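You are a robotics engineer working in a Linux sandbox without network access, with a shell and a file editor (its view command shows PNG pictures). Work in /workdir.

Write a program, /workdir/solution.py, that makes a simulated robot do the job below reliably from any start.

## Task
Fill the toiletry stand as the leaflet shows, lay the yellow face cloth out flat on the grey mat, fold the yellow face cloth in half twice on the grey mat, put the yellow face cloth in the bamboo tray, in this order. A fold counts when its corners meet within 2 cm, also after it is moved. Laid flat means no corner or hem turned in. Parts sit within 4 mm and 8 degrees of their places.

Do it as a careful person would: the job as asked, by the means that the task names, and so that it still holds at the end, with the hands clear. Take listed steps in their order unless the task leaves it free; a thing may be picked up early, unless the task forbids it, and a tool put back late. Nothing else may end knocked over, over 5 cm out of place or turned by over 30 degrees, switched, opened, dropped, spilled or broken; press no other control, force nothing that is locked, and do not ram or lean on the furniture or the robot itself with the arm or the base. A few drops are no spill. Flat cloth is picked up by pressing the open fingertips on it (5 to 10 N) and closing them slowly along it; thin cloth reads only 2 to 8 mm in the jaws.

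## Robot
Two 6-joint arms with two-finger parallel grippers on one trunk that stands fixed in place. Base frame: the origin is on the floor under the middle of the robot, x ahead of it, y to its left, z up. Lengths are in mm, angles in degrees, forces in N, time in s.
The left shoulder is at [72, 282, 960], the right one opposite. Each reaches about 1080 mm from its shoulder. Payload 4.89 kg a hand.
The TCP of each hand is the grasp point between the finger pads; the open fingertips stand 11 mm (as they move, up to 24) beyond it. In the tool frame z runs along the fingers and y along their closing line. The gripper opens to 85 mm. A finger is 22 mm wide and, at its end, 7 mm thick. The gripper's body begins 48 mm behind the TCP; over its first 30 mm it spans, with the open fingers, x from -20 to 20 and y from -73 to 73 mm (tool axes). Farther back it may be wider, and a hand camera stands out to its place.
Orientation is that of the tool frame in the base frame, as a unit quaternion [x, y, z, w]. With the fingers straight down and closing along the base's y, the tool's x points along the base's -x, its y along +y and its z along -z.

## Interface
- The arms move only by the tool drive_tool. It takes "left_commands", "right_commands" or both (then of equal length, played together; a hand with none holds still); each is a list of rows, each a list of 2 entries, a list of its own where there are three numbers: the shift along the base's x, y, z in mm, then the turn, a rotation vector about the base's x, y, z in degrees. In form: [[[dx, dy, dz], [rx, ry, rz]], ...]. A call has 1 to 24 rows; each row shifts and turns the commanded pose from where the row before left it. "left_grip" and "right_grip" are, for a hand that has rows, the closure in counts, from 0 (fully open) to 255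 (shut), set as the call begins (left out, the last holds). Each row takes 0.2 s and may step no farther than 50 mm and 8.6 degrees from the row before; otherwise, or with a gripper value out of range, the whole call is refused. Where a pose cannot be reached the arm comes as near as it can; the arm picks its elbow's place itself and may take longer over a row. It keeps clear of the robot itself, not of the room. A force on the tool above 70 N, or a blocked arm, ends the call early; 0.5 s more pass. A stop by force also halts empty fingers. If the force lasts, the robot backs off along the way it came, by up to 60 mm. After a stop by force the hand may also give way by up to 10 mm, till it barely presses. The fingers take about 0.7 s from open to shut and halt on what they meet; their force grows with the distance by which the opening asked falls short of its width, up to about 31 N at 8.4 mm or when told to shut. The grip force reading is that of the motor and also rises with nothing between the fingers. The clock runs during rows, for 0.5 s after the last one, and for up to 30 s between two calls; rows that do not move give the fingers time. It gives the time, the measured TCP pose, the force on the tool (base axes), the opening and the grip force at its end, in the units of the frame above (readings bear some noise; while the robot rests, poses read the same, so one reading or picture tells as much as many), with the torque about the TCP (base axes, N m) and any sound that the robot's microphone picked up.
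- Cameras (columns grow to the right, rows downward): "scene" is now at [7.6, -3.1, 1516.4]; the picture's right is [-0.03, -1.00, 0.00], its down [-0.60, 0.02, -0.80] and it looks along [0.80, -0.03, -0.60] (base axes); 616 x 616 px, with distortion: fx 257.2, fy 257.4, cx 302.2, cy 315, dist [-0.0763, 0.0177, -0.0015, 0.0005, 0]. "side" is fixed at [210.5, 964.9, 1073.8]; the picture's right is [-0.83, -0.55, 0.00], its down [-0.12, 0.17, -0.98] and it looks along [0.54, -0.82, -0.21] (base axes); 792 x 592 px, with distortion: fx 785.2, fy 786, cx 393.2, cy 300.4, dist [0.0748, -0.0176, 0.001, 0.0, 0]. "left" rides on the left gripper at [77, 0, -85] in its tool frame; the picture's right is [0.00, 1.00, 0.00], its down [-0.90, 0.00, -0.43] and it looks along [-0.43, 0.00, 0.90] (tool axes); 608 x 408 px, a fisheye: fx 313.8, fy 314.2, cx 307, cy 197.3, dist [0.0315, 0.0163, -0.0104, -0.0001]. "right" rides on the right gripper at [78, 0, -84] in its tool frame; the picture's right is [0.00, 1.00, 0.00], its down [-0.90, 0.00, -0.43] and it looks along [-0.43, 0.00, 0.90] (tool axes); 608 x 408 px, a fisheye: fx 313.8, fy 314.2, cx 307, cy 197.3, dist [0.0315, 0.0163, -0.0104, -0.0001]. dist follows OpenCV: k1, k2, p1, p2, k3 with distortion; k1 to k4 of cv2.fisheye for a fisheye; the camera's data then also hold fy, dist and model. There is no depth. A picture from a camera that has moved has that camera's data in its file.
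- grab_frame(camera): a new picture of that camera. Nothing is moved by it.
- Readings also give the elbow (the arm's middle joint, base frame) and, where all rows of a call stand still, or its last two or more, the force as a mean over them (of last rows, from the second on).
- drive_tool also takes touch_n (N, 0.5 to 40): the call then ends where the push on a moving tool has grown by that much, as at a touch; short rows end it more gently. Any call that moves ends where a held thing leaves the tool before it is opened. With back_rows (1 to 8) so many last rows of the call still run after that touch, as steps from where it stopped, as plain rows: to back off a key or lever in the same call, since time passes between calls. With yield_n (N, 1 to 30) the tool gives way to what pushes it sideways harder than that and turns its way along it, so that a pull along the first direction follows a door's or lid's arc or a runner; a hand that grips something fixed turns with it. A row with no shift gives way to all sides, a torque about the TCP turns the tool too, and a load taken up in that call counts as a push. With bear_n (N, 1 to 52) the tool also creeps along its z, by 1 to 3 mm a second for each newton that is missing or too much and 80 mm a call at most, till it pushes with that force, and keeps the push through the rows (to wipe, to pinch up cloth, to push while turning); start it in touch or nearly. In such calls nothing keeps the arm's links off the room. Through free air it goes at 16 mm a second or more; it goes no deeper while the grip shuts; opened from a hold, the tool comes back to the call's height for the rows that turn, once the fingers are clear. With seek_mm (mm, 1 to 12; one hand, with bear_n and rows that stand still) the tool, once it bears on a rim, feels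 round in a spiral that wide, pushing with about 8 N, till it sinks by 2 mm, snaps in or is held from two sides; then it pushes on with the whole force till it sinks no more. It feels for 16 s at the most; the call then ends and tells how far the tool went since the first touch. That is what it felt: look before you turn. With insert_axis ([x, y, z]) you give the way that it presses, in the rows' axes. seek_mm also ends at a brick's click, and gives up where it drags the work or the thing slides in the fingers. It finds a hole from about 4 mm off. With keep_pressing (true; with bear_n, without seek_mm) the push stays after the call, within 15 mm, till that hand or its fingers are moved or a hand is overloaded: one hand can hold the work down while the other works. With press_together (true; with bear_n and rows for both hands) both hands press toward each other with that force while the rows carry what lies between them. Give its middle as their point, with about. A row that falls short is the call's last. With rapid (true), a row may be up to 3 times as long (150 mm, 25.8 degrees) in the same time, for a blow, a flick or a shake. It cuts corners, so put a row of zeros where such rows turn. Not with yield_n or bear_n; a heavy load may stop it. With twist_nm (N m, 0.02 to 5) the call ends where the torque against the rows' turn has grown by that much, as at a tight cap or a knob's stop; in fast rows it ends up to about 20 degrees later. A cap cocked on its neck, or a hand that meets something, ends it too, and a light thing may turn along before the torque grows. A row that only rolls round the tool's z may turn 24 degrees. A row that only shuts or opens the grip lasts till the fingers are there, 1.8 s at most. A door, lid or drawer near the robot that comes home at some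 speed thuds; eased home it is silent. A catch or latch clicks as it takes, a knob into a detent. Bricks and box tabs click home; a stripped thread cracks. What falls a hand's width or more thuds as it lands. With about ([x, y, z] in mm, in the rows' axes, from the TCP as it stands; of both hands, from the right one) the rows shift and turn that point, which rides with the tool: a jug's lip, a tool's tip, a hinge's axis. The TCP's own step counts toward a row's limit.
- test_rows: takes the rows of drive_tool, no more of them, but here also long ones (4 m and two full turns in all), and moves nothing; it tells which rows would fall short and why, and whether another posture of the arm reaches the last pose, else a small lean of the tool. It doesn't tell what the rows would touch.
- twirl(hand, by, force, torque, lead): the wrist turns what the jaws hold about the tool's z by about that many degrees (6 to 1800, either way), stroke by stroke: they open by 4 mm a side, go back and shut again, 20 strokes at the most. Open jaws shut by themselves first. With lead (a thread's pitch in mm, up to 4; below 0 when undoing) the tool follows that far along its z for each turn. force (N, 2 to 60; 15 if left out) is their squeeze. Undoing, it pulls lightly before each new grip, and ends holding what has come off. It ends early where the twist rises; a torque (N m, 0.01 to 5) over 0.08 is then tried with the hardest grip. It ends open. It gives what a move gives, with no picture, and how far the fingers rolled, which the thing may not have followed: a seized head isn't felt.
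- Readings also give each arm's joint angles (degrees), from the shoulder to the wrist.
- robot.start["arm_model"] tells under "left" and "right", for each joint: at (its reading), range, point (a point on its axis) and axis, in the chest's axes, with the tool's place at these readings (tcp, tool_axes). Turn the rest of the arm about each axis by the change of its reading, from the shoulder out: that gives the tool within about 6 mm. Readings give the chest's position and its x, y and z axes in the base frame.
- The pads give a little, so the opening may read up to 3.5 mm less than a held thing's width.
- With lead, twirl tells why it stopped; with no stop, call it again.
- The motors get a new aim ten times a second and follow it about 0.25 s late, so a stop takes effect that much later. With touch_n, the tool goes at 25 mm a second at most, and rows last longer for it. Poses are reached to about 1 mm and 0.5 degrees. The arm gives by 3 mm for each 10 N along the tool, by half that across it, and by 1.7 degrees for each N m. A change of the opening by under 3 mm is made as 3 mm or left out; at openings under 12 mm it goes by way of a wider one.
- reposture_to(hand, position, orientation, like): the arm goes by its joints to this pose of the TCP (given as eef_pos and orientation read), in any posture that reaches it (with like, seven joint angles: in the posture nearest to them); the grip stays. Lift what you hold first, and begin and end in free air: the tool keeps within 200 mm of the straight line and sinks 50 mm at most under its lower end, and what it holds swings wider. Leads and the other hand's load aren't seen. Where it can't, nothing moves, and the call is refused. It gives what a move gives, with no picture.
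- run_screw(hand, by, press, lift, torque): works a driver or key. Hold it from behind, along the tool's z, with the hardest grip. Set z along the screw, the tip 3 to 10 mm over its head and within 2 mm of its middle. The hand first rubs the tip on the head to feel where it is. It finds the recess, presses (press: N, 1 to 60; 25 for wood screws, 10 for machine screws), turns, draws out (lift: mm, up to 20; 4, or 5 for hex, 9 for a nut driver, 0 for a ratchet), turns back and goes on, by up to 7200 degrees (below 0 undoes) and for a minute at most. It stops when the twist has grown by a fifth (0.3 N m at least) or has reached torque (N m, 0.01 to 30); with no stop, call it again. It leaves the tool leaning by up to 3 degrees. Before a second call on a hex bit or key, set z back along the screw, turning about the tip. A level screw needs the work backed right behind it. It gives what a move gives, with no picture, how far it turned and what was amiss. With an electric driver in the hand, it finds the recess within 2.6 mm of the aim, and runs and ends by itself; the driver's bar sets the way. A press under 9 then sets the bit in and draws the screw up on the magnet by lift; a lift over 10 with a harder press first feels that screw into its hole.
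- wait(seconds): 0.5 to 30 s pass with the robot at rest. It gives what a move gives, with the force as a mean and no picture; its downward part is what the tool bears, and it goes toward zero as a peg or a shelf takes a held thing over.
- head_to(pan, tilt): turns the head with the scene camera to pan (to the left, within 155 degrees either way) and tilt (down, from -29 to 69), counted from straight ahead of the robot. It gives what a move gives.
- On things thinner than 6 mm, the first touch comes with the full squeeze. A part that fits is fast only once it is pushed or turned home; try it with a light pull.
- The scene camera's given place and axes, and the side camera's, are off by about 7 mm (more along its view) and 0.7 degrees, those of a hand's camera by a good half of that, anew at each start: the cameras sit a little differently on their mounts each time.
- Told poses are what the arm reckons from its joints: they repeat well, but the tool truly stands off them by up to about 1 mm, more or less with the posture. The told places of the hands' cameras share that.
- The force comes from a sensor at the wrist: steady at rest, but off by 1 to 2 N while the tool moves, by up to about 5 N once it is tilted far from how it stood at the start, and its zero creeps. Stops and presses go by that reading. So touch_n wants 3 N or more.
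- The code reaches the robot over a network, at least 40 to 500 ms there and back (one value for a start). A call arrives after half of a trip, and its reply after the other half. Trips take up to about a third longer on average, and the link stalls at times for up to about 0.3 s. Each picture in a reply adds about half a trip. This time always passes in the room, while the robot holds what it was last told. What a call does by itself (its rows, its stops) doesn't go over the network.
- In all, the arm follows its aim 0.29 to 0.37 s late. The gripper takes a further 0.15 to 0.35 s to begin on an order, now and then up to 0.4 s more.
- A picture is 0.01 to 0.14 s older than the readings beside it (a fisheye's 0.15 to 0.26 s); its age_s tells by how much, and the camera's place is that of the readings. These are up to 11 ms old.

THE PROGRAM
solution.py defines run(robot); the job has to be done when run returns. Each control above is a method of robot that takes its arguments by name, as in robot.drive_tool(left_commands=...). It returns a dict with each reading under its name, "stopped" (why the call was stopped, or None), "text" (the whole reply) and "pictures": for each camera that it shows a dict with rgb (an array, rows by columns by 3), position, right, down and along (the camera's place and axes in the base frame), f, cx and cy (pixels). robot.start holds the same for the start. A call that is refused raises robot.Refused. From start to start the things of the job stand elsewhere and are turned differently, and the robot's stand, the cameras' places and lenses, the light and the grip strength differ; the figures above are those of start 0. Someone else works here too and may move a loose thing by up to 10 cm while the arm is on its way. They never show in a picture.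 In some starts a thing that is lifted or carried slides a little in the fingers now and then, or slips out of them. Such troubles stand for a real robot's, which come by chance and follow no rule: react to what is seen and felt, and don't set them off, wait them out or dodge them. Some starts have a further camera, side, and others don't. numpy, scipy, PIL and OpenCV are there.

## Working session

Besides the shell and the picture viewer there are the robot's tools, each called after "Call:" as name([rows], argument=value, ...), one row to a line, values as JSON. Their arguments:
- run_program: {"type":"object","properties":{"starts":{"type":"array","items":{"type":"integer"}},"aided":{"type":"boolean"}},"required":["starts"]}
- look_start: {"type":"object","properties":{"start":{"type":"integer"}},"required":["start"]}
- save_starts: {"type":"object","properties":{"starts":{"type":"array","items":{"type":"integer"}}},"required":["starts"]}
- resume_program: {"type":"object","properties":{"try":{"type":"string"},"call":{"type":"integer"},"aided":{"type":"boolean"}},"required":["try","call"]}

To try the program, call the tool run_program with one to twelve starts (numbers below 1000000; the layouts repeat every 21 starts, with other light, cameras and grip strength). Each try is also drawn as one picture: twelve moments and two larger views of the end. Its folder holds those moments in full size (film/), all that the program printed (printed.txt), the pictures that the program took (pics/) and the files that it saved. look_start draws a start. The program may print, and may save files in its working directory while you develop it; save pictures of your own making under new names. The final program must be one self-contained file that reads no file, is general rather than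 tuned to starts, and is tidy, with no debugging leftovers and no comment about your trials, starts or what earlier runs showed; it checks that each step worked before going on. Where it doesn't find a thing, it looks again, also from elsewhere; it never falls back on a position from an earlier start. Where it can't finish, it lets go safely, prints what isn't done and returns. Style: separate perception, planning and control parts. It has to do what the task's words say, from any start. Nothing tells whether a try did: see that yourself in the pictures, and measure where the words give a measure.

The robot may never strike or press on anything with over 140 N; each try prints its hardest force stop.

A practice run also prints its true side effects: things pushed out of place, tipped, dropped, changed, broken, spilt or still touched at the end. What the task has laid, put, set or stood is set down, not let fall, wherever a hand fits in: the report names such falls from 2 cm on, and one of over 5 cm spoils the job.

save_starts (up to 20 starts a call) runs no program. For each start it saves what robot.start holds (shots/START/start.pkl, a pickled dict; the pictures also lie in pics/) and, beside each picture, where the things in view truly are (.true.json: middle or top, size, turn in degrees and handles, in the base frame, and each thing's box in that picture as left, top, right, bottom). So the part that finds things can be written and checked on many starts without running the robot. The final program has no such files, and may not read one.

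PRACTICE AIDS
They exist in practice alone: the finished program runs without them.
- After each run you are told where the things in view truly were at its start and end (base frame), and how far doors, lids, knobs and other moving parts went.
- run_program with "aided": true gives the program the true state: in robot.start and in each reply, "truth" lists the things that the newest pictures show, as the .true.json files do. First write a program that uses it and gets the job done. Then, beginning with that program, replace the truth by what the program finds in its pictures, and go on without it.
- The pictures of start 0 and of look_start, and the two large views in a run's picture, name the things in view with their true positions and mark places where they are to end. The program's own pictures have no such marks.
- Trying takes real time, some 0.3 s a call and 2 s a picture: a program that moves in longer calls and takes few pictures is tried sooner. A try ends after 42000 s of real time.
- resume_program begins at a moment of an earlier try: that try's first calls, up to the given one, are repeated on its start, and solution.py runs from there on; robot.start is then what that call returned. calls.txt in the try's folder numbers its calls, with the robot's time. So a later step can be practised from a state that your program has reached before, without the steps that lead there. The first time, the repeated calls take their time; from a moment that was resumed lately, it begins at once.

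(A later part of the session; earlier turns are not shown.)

```bash
cd /workdir; sed -n 1680,2112p solution.py
```

```text
            return False
        transfer = self.plan(body) if body.tilt <= UPRIGHT else None
        if transfer is None:
            self.fetch(body)
            return False
        if norm(body.foot - seated(part, self.stand).foot) < 3:
            return True
        inserted = self.take(body, transfer) and self.carry(transfer) and self.insert(transfer.place_yaw)
        if self.held and not inserted:
            self.put_back(body, transfer.grasp.yaw)
        self.let_go(part)
        if inserted and self.is_seated(part):
            return True
        del self.loose[part]
        return False

    def holds(self, part):
        narrowest = min(radius for _, radius in part.profile + part.cap)
        return 2 * narrowest - 6 < self.arms.opening(self.HAND) < 2 * part.radius + 4

    def take(self, body, transfer):
        """Grasp the part. Says whether it is between the fingers."""
        view = self.view_from(transfer.grasp.up(60), transfer.opening)
        seen = find_again(view, body, self.others(body.part))
        if seen is None or norm(seen.foot - body.foot) > 8:
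            return False
        grasp = transfer.grasp.moved(seen.foot - body.foot)
        if self.arms.go(self.HAND, grasp.up(55), grasp, step=5, touch_n=8, settle=1):
            return False
        self.arms.set_opening([self.HAND], 0)
        self.held = seen if self.holds(body.part) else None
        return self.held is not None

    def move_held(self, foot, yaw, **options):
        """Take the held part's foot to a place. Says whether the part is still held."""
        if self.held:
            before = self.arms.pose(self.HAND)
            self.arms.go(self.HAND, placing_pose(before, self.held, foot, yaw), **options)
            self.held = self.held.carried(before, self.arms.pose(self.HAND)) if self.holds(self.held.part) else None
        return self.held is not None

    def move_and_watch(self, foot, yaw, **options):
        """move_held through free air, then look how the part sits.
        Gives the view, or None if the part is lost, held up on the way or has slid down in the fingers."""
        if not self.move_held(foot, yaw, step=22, settle=2, **options):
            return None
        view = self.arms.look(self.HAND)
        seen = find_in_hand(view, self.held)
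        self.held = seen or self.held
        return view if seen and norm(seen.foot[:2] - foot[:2]) < 12 and seen.foot[2] > foot[2] - 12 else None

    def carry(self, transfer):
        """Bring the held part just over its place, and find the stand anew from there. Says whether that worked."""
        part, yaw = self.held.part, transfer.place_yaw
        goal = seated(part, self.stand)
        lifted, brink, over = plan_part_way(self.arms.pose(self.HAND), self.held, goal, yaw, self.others(part), self.stand)
        if not (self.move_and_watch(lifted, transfer.grasp.yaw) and self.move_and_watch(brink, yaw, touch_n=4)):
            return False
        for foot in (over, goal.foot + UP * (part.sinks + 20)):
            view = self.move_and_watch(foot, yaw, touch_n=4)
            if view is None:
                return False
            stand, fit = fit_stand(view, self.stand, self.filled, [self.held], goal.foot[:2])
            if fit < GOOD_FIT:
                return False
        self.stand = stand
        return True

    def insert(self, yaw):
        """Lower the part into its hole; where it lands on the rim, try a little to the side. Says whether it sank in."""
        part = self.held.part
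        seat = seated(part, self.stand).foot
        for offset in tap_offsets():
            goal = seat + at_height(offset, 0)
            for _ in range(2):
                self.move_held(goal + UP * (part.sinks + 6), yaw, settle=1)
            if not self.move_held(goal - 8 * UP, yaw, step=2.5, touch_n=4):
                return False
            if self.held.foot[2] > seat[2] + 3:
                before = self.arms.pose(self.HAND)
                self.arms.bear([self.HAND], 10, rows=8, yield_n=2)
                self.held = self.held.carried(before, self.arms.pose(self.HAND))
            if self.held.foot[2] < seat[2] + part.sinks / 2:
                self.move_held(at_height(self.held.foot, seat[2] - 8), yaw, step=2.5, touch_n=4)
                return True
            if not self.move_and_watch(at_height(self.held.foot, seat[2] + part.sinks + 20), yaw):
                return False
        return False

    def put_back(self, origin, yaw):
        """Set the held part down where it stood, allowing for its hanging lower than is thought."""
        pose = self.arms.pose(self.HAND)
        halts = (self.held.foot, pose.yaw), (origin.foot, yaw)
        height = carry_height(pose, self.held, halts, self.others(origin.part), self.stand) + origin.part.height / 2
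        self.move_held(at_height(self.held.foot, height), pose.yaw, step=22)
        self.move_held(at_height(origin.foot, height), yaw, step=22, settle=1)
        self.move_held(origin.foot - 10 * UP, yaw, step=5, touch_n=4)

    def let_go(self, part):
        """Open the fingers a little and rise clear."""
        self.arms.set_opening([self.HAND], max(release_opening(part), self.arms.opening(self.HAND)))
        self.held, pose = None, self.arms.pose(self.HAND)
        self.arms.go(self.HAND, pose.up(40), pose.at(at_height(pose.pos, max(self.safe_height, pose.pos[2] + 40))),
                     step=25, settle=2)

    def is_seated(self, part):
        view = self.arms.look(self.HAND)
        self.stand, _ = fit_stand(view, self.stand, self.filled + [part], (), seated(part, self.stand).foot[:2])
        in_front = [body for body in self.others(part) if body.part.hole < part.hole]
        return find_seated(view, part, self.stand, in_front) is not None


class ClothJob:
    """Spreads the cloth on the mat, folds it twice and lays it in the tray."""

    MOST_STEPS = 170
    WIDEST_GAP = 20.0                # between a fold's corners
    SHORTFALL = (10.0, 16.5)         # the most by which the first fold's upper layer may end short: ahead, sideways
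    MARGIN = 3.0                     # kept to these limits for the camera's error; it shrinks as the steps run out
    PRESS = 7.0
    EMPTY, FOUR_LAYERS = 1.5, 7.0    # the least that the jaws read with one layer and with four

    def __init__(self, place, bodies, stand):
        self.place, self.arms, self.mat = place, place.arms, place.mat
        self.bodies, self.stand, self.tray = bodies, stand, None
        self.safe_height = place.table_z + 170
        self.spent = 0.0                          # the share of the steps that is used up
        self.shunned, self.stretchings = [], 0    # places not to pinch again at once; stretchings in a row

    @property
    def around(self):
        return Surroundings(self.mat, self.place.edge, self.bodies, [self.stand] + walls_of(self.tray))

    @property
    def margin(self):
        return np.interp(self.spent, [0.15, 0.6], [self.MARGIN, 0])

    def run(self):
        """Look at the cloth and do the step that is due, till it lies folded in the tray."""
        self.locate_tray()
        folds = 0
        for step in range(self.MOST_STEPS):
            self.spent = step / self.MOST_STEPS
            cloth = self.locate_cloth(layers=2 ** folds)
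            if folds == 2 and self.is_folded_twice(cloth, -self.mat.axes.sum(0)):
                if self.take_to_tray(cloth):
                    return
                folds = 0
            elif folds and self.is_folded_once(cloth):
                folds = 1 + self.fold(cloth, plan_second_fold(cloth, self.around), 30)
            elif judge_flat(cloth, self.mat):
                self.shunned, self.stretchings = [], 0
                folds = int(self.fold(cloth, plan_first_fold(cloth, self.around), 25))
            else:
                folds = 0
                self.spread(cloth)
        raise Trouble("the cloth does not stay flat or folded")

    # Looking

    def aside(self, hand):
        return self.place.above_mat(-200, 430 * SIDE[hand], 300)

    def stand_aside(self, hands):
        for hand in hands:
            if norm(self.arms.pose(hand).pos - self.aside(hand).pos) > 20:
                self.arms.travel({hand: self.aside(hand)}, self.safe_height)

    def view_from(self, hand, pose):
        """A picture from a pose, with the other hand out of the way."""
        self.arms.travel({hand: pose, OTHER[hand]: self.aside(OTHER[hand])}, self.safe_height, FULL_OPENING)
        return self.arms.look(hand)

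    def locate_tray(self):
        for lookout in ((-60, -330, 360), (-120, -300, 300), (-40, -420, 360), (0, -240, 360), (-120, -450, 300)):
            view = self.view_from("right", self.place.above_mat(*lookout))
            self.tray = find_tray(view, self.place.region(0, -350, (700, 700)))
            if self.tray:
                return
        raise Trouble("the tray is not to be seen")

    def over_mat(self):
        return self.place.above_mat(-110, 10, 375, 0, (6, 0))

    def locate_cloth(self, layers):
        """The cloth: on the mat, or else wherever it lies."""
        z = self.mat.z + CLOTH_THICKNESS * (layers - 0.4)
        cloth = find_cloth(self.view_from("left", self.over_mat()), z)
        if cloth and cloth.is_whole and self.mat.outside_by(cloth.centre) < 0:
            return cloth
        for lookout in ((40, -330, 330), (-170, -330, 360), (40, -100, 360), (-40, -520, 360), (-170, 100, 360)):
            cloth = cloth or find_cloth(self.view_from("right", self.place.above_mat(*lookout)), z)
        if cloth is None:
            raise Trouble("the cloth is not to be seen")
        for _ in range(3):
            hand = "left" if cloth.centre[1] > 0 else "right"
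            cloth = find_cloth(self.view_from(hand, Pose(at_height(cloth.centre - [70, 0], z + 330))), z) or cloth
            if cloth.is_whole:
                break
        return cloth

    def ends_at(self, hand, cloth, direction):
        """Where the layers end at the corner that lies farthest in a direction, seen from close above."""
        corner, after, _, before = cloth.corners_from(direction)
        inward = unit(unit(after - corner) + unit(before - corner))
        return find_layer_ends(self.view_from(hand, plan_close_look(corner, inward, cloth.z)), corner, inward, cloth.z)

    def is_folded_once(self, cloth):
        """An upper layer that falls short is refused early, since the second fold would hide its corners.
        The near side's length tells of a lower corner that the upper layer overshoots and hides."""
        def meets(hand):
            outward = self.mat.axes * [[-1], [SIDE[hand]]]
            ends = self.ends_at(hand, cloth, outward.sum(0))
            return (judge_meeting(ends, self.WIDEST_GAP)
                    and ((ends - ends[0]) @ outward.T + self.margin < self.SHORTFALL).all())

        return judge_folded(cloth, 2, 1) and cloth.sides[1] < CLOTH_SIDE + 14 and all(map(meets, HANDS))

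    def is_folded_twice(self, cloth, toward_loose_corner):
        return (judge_folded(cloth, 2, 2)
                and judge_meeting(self.ends_at("right", cloth, toward_loose_corner), self.WIDEST_GAP - self.margin))

    def lies_in_tray(self, toward_loose_corner):
        self.locate_tray()
        view = self.view_from("right", Pose(at_height(self.tray.centre - [50, 0], self.tray.z + 185)))
        cloth = find_cloth(view, self.tray.z - 5)
        return (cloth is not None and self.tray.outside_by(cloth.outline).max() < 0
                and self.is_folded_twice(cloth, toward_loose_corner))

    # Handling

    def holding(self, hands):
        return [hand for hand in hands if self.EMPTY < self.arms.opening(hand) < 30]

    def pinch(self, pinch, cloth):
        """Press the open fingertips on the cloth and close them along it. Says whether all hold cloth."""
        hands = list(pinch.poses)
        self.stand_aside([hand for hand in HANDS if hand not in hands + self.holding(HANDS)])
        above = {hand: pose.up(45) for hand, pose in pinch.poses.items()}
        if self.arms.travel(above, self.safe_height, pinch.opening) or not judge_unmoved(self.arms.look(hands[0]), cloth):
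            return False
        down = {hand: [pose] for hand, pose in pinch.poses.items()}
        if self.arms.move(down, step=5, touch_n=self.PRESS) == "fell short":
            return False
        for _ in range(4):
            self.arms.bear(hands, self.PRESS)
            if all(self.arms.force(hand)[2] > 0.6 * self.PRESS for hand in hands):
                break
        for opening in pinch.gathering:
            self.arms.move({hand: [self.arms.pose(hand).moved(pinch.advance)] for hand in hands},
                           dict.fromkeys(hands, opening), settle=1, bear_n=self.PRESS)
        self.arms.set_opening(hands, 0)
        self.arms.move({hand: [self.arms.pose(hand).up(14)] for hand in hands}, step=7, settle=1)
        return self.holding(hands) == hands

    def lead(self, ways, step=22):
        """Move hands that hold the cloth. Says whether they got there and still hold it."""
        return not self.arms.move(ways, step=step, settle=1) and self.holding(ways) == list(ways)

    def release(self, hands, opening=40):
        """Open the fingers and draw them out of the cloth, backward along their length and up."""
        self.arms.set_opening(hands, opening)
        ways = {}
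        for hand in hands:
            pose = self.arms.pose(hand)
            back = at_height(-pose.axes[:2, 2], 0)
            ways[hand] = [pose.moved(30 * back).up(25), pose.moved(60 * back).up(120)]
        self.arms.move(ways, step=20)

    def give_up_hold(self):
        """Let go of the cloth; if it hangs from a hand or is held beside the mat, first lay it on the mat."""
        hands = self.holding(HANDS)
        places = [tips_of(self.arms.pose(hand)) for hand in hands]
        if any(place[2] > self.mat.z + 70 or self.mat.outside_by(place) > 0 for place in places):
            hand = hands[-1]
            self.release([OTHER[hand]])
            self.stand_aside([OTHER[hand]])
            pose = self.arms.pose(hand)
            way = [self.place.above_mat(x, SIDE[hand] * y, height, pose.yaw)
                   for x, y, height in ((50, -40, 400), (-100, 100, 55))]
            self.arms.go(hand, pose.at(at_height(pose.pos, self.mat.z + 400)), *way, step=25)
            self.release([hand])
        else:
            self.release(HANDS)

    # The steps

    def spread(self, cloth):
        """Lift the cloth and lay it on the mat flatter than it was: by two corners if they show, else by a tip."""
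        pinch = plan_corner_pair(cloth, self.around, self.shunned) if self.stretchings < 3 else None
        tip, tip_pinch = plan_first_tip(cloth, self.around, self.shunned) or (None, None)
        self.stretchings = self.stretchings + 1 if pinch else 0
        if pinch:
            done = self.pinch(pinch, cloth) and self.stretch(away=True)
        elif tip:
            pinch = tip_pinch
            done = self.pinch(pinch, cloth) and self.unfurl(tip)
        else:
            pinch = plan_middle_pinch(cloth, self.around)
            if pinch is None:
                raise Trouble("the cloth lies where the hands cannot pinch it")
            done = self.pinch(pinch, cloth) and self.lead({hand: [pose.up(100)] for hand, pose in pinch.poses.items()})
        if done:
            self.shunned = [tips_of(self.arms.pose(hand))[:2] for hand in self.holding(HANDS)]
        else:
            self.shunned = self.shunned[-4:] + [tips_of(pose)[:2] for pose in pinch.poses.values()]
        self.give_up_hold()

    def stretch(self, away):
        """Let the cloth hang between both hands and lay it on the mat."""
        def poses():
            return {hand: self.arms.pose(hand) for hand in HANDS}

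        if not self.lead(plan_stretching(poses(), self.mat, away)[0], 30):
            return False
        slack = CLOTH_SIDE - 2 * FROM_SIDE + 6 - norm(tips_of(poses()["left"]) - tips_of(poses()["right"]))
        if slack > 0:
            apart = {hand: [pose.moved([0, SIDE[hand] * slack / 2, 0])] for hand, pose in poses().items()}
            self.arms.move(apart, step=1.5, touch_n=3)
        return self.lead(plan_stretching(poses(), self.mat, away)[1], 25)

    def unfurl(self, tip):
        """Draw the cloth out across the mat by one tip; then take it by a second one too, and stretch it."""
        hanging, laying = plan_unfurling(self.arms.pose("right"), tip, self.mat, self.tray)
        if not (self.lead({"right": hanging}, 35) and self.lead({"right": laying}, 25)):
            return False
        self.arms.travel({"left": self.over_mat()}, self.safe_height, FULL_OPENING)
        cloth = find_cloth(self.arms.look("left"), self.mat.z + 3)
        pinch = cloth and plan_second_tip(cloth, self.arms.pose("right").pos[:2], self.around)
        return pinch is None or self.pinch(pinch, cloth) and self.stretch(away=False)

    def fold(self, cloth, plan, opening):
        """Carry a fold out and open the fingers so far. Says whether they took the cloth all the way."""
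        if plan is None:
            self.spread(cloth)
            return False
        pinch, ways = plan
        if not (self.pinch(pinch, cloth) and self.lead(ways, 20)):
            self.give_up_hold()
            return False
        self.release(list(ways), opening)
        return True

    def push(self, way):
        """Set the open fingertips down behind the folded cloth and push it over the mat."""
        self.stand_aside(["left"])
        self.arms.travel({"right": way[0].up(42)}, self.safe_height, FULL_OPENING)
        if not self.arms.go("right", way[0].up(1), step=4, touch_n=4):
            self.arms.go("right", *way, step=7, settle=1)
        pose = self.arms.pose("right")
        pose = pose.moved(at_height(12 * heading(pose.yaw), 3))
        self.arms.go("right", pose, pose.up(60), step=20)

    def grip_at_edge(self, grip):
        """Take the overhanging corner from above and below; the lower finger comes from beneath it, as it may droop.
        Says whether the jaws hold all four layers."""
        before, beneath = (grip.moved(at_height(run * unit(grip.lean), -10)) for run in (-70, 9))
        self.arms.travel({"right": before}, self.safe_height, FULL_OPENING)
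        if not self.arms.go("right", beneath, step=5, touch_n=6, settle=1):
            self.arms.set_opening(["right"], 58)
            self.arms.go("right", grip, step=5, settle=1)
            self.arms.set_opening(["right"], 0)
            if self.FOUR_LAYERS < self.arms.opening("right") < 30:
                return True
            self.arms.set_opening(["right"], FULL_OPENING)
        self.arms.go("right", before, step=10)
        return False

    def pick_folded(self, cloth):
        """Push the corner where all layers end over the table's edge, and take it there. Gives the grip, or None."""
        quarter = cloth.corners_from(-self.mat.axes.sum(0))
        for _ in range(5):
            way = plan_push(quarter, self.around)
            if plan_edge_grip(quarter, self.around) is None:
                self.push(way)
            self.locate_tray()
            view = self.view_from("right", Pose(way[-1].pos + at_height(-70 * heading(way[-1].yaw), 217)))
            cloth = find_cloth(view, self.mat.z + 10)
            if not (cloth and judge_folded(cloth, 2, 2)):
                return None
            quarter = cloth.corners_from(-heading(way[-1].yaw + 45))
            grip = plan_edge_grip(quarter, self.around)
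            if grip and self.grip_at_edge(grip):
                return grip
        return None

    def take_to_tray(self, cloth):
        """Lay the folded cloth in the tray. Says whether it lies in there, still folded."""
        grip = self.pick_folded(cloth)
        if grip is None:
            return False
        lifting, laying = plan_carry(grip, self.tray, self.mat)
        if not (self.lead(lifting, 20) and self.lead(laying, 16)):
            self.give_up_hold()
            return False
        self.arms.set_opening(["right"], 36)
        pose = self.arms.pose("right")
        back = pose.moved(-50 * pose.axes[:, 2])
        self.arms.go("right", back, back.up(80), step=12)
        if self.lies_in_tray(-pose.lean):
            return True
        if self.spent > 0.8:  # too late to begin anew
            raise Trouble("the cloth is laid in the tray, but is not seen to lie well folded there")
        return False


def withdraw(arms):
    """Set down whatever a hand still holds, then take both hands up and back, clear of everything."""
    for hand in HANDS:
        pose = arms.pose(hand)
        if arms.is_gripping(hand):
            arms.go(hand, pose.at(at_height(pose.pos, USUAL_TABLE_HEIGHT + 20)), step=5, touch_n=4)
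            arms.set_opening([hand], min(FULL_OPENING, arms.opening(hand) + 25))
            arms.go(hand, arms.pose(hand).up(120), step=25)
    arms.travel({hand: parking_pose(hand) for hand in HANDS}, USUAL_TABLE_HEIGHT + 200, FULL_OPENING)


def run(robot):
    arms = Arms(robot)
    to_do = ["fill the toiletry stand", "lay the cloth flat, fold it twice and put it in the tray"]
    try:
        place = Workplace(arms)
        stand_job = StandJob(place)
        stand_job.run()
        to_do.pop(0)
        ClothJob(place, stand_job.others(None), stand_job.stand).run()
        print("Done: the stand is filled, and the folded cloth lies in the tray.")
    except (Trouble, robot.Refused) as reason:
        print(f"Stopped: {reason}. Not done: {'; '.join(to_do)}.")
    try:
        withdraw(arms)
    except robot.Refused as reason:
        print(f"The hands are not withdrawn: {reason}")
```

```bash
cd /workdir/runs; for d in 110_start*; do echo $d $(tail -1 $d/calls.txt | cut -c1-80) $(ls $d/pics | grep png | wc -l); done; ls 110_start159/pics | tail -8; cat 110_start159/printed.txt
```

```text
110_start148 1088 2664.1 s drive_tool 214
110_start149 304 655.3 s drive_tool 88
110_start150 683 1684.7 s drive_tool 151
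110_start151 507 1281.5 s drive_tool 117
110_start152 329 759.8 s drive_tool 91
110_start153 420 1061.0 s drive_tool 104
110_start154 378 942.3 s drive_tool 102
110_start155 312 691.3 s drive_tool 93
110_start156 835 2081.2 s drive_tool 175
110_start157 334 710.4 s drive_tool 92
110_start158 353 796.5 s drive_tool 94
110_start159 306 655.4 s drive_tool 86
332_right.json
332_right.png
345_right.json
345_right.png
347_right.json
347_right.png
349_right.json
349_right.png
Done: the stand is filled, and the folded cloth lies in the tray.
```

View /workdir/runs/110_start159/film.png

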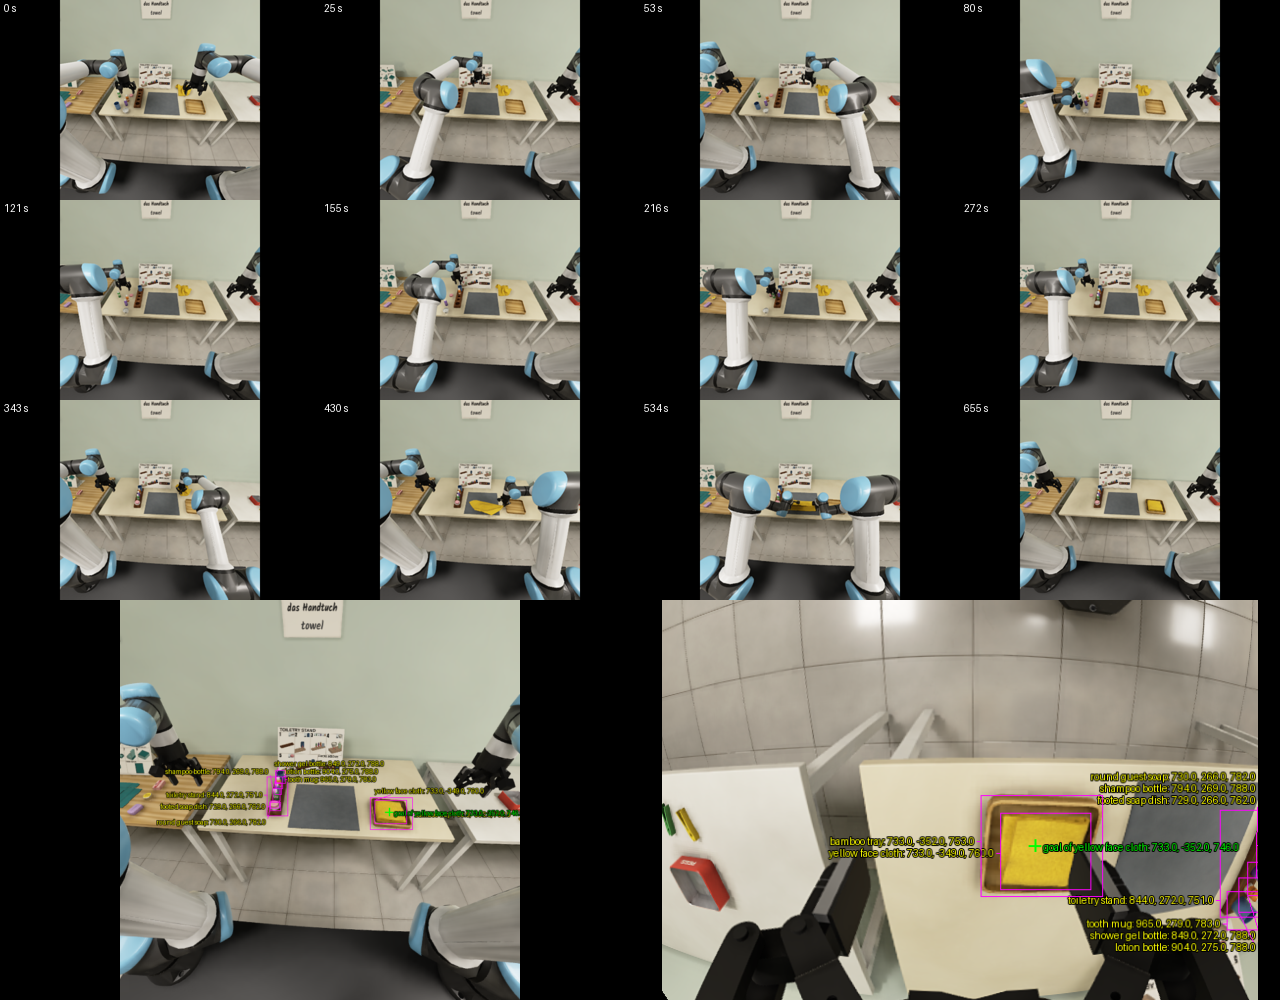

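```bash
cd /workdir/runs/110_start159/pics; ls *.png | tail -14; python3 -c "
from PIL import Image
im=Image.open('349_right.png'); print(im.size)
im.resize((1216,816),Image.LANCZOS).save('/tmp/v159.png')"; cat 349_right.json; cd /workdir/dev; cat gaps.py | head -60; cat build.py
```

```text
268_left.png
284_left.png
286_left.png
299_left.png
301_left.png
303_right.png
306_left.png
321_left.png
323_right.png
330_right.png
332_right.png
345_right.png
347_right.png
349_right.png
(608, 408)
{"position": [662.5, -418.3, 914.9], "right": [-0.6944, 0.7197, 0.001], "down": [0.6925, 0.6678, 0.2728], "along": [0.1957, 0.1901, -0.962], "f": 313.8, "cx": 307.0, "cy": 197.3, "fy": 314.2, "dist": [0.0315, 0.0163, -0.0104, -0.0001], "model": "fisheye", "age_s": 0.248}"""gaps.py run.. : the sequence of judgements, with seen / true gaps"""
import sys,glob,re,ast,numpy as np
for r in sys.argv[1:]:
  for d in sorted(glob.glob('/workdir/runs/%03d_*'%int(r))):
    out=[]; c=None; pos=None; hand=None
    for l in open(d+'/log.txt'):
        if l.startswith('      C'): c=np.array(ast.literal_eval(l[8:l.rindex(']')+1]))
        m=re.search(r'look (\w+) gap_at',l)
        if m: hand=m[1]
        if '> find_corner_gap' in l:
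            s=float(l.split()[2]); t='?'
            if c is not None:
                q=c[:,:2]
                if np.ptp(q,axis=0).max()>150: q=q[np.argsort(q[:,1])][2:] if hand=='left' else q[np.argsort(q[:,1])][:2]
                t='%.0f'%np.linalg.norm(q[:,None]-q,axis=2).max()
            out.append(f'{s:.0f}/{t}')
        for k,v in (('plan_unfurling','u'),('plan_corner_pair Pinch','p'),('plan_first_fold','F1'),('plan_second_fold','F2'),('look right pick_folded','push'),('plan_carry','CARRY'),('judge_folded False','x'),('judge_unmoved False','MOVED'),('plan_middle','m')):
            if k in l: out.append(v)
    print(d[18:],' '.join(out))
"""build.py [final | tail.py] : concatenate the sources into solution.py"""
import sys,glob
src=''.join(open(f).read() for f in sorted(glob.glob('/workdir/dev/src/*.py')))
open('/workdir/dev/sol.py','w').write(src)
arg=sys.argv[1] if len(sys.argv)>1 else None
if arg=='lib': sys.exit()
if arg!='final':
    if arg: src+='\n\n'+open(arg).read()
    src+="\n\nimport sys; sys.path.insert(0, '/workdir/dev')\nimport spy\nrun = spy.wrap(run, globals())\n"
open('/workdir/solution.py','w').write(src)
```

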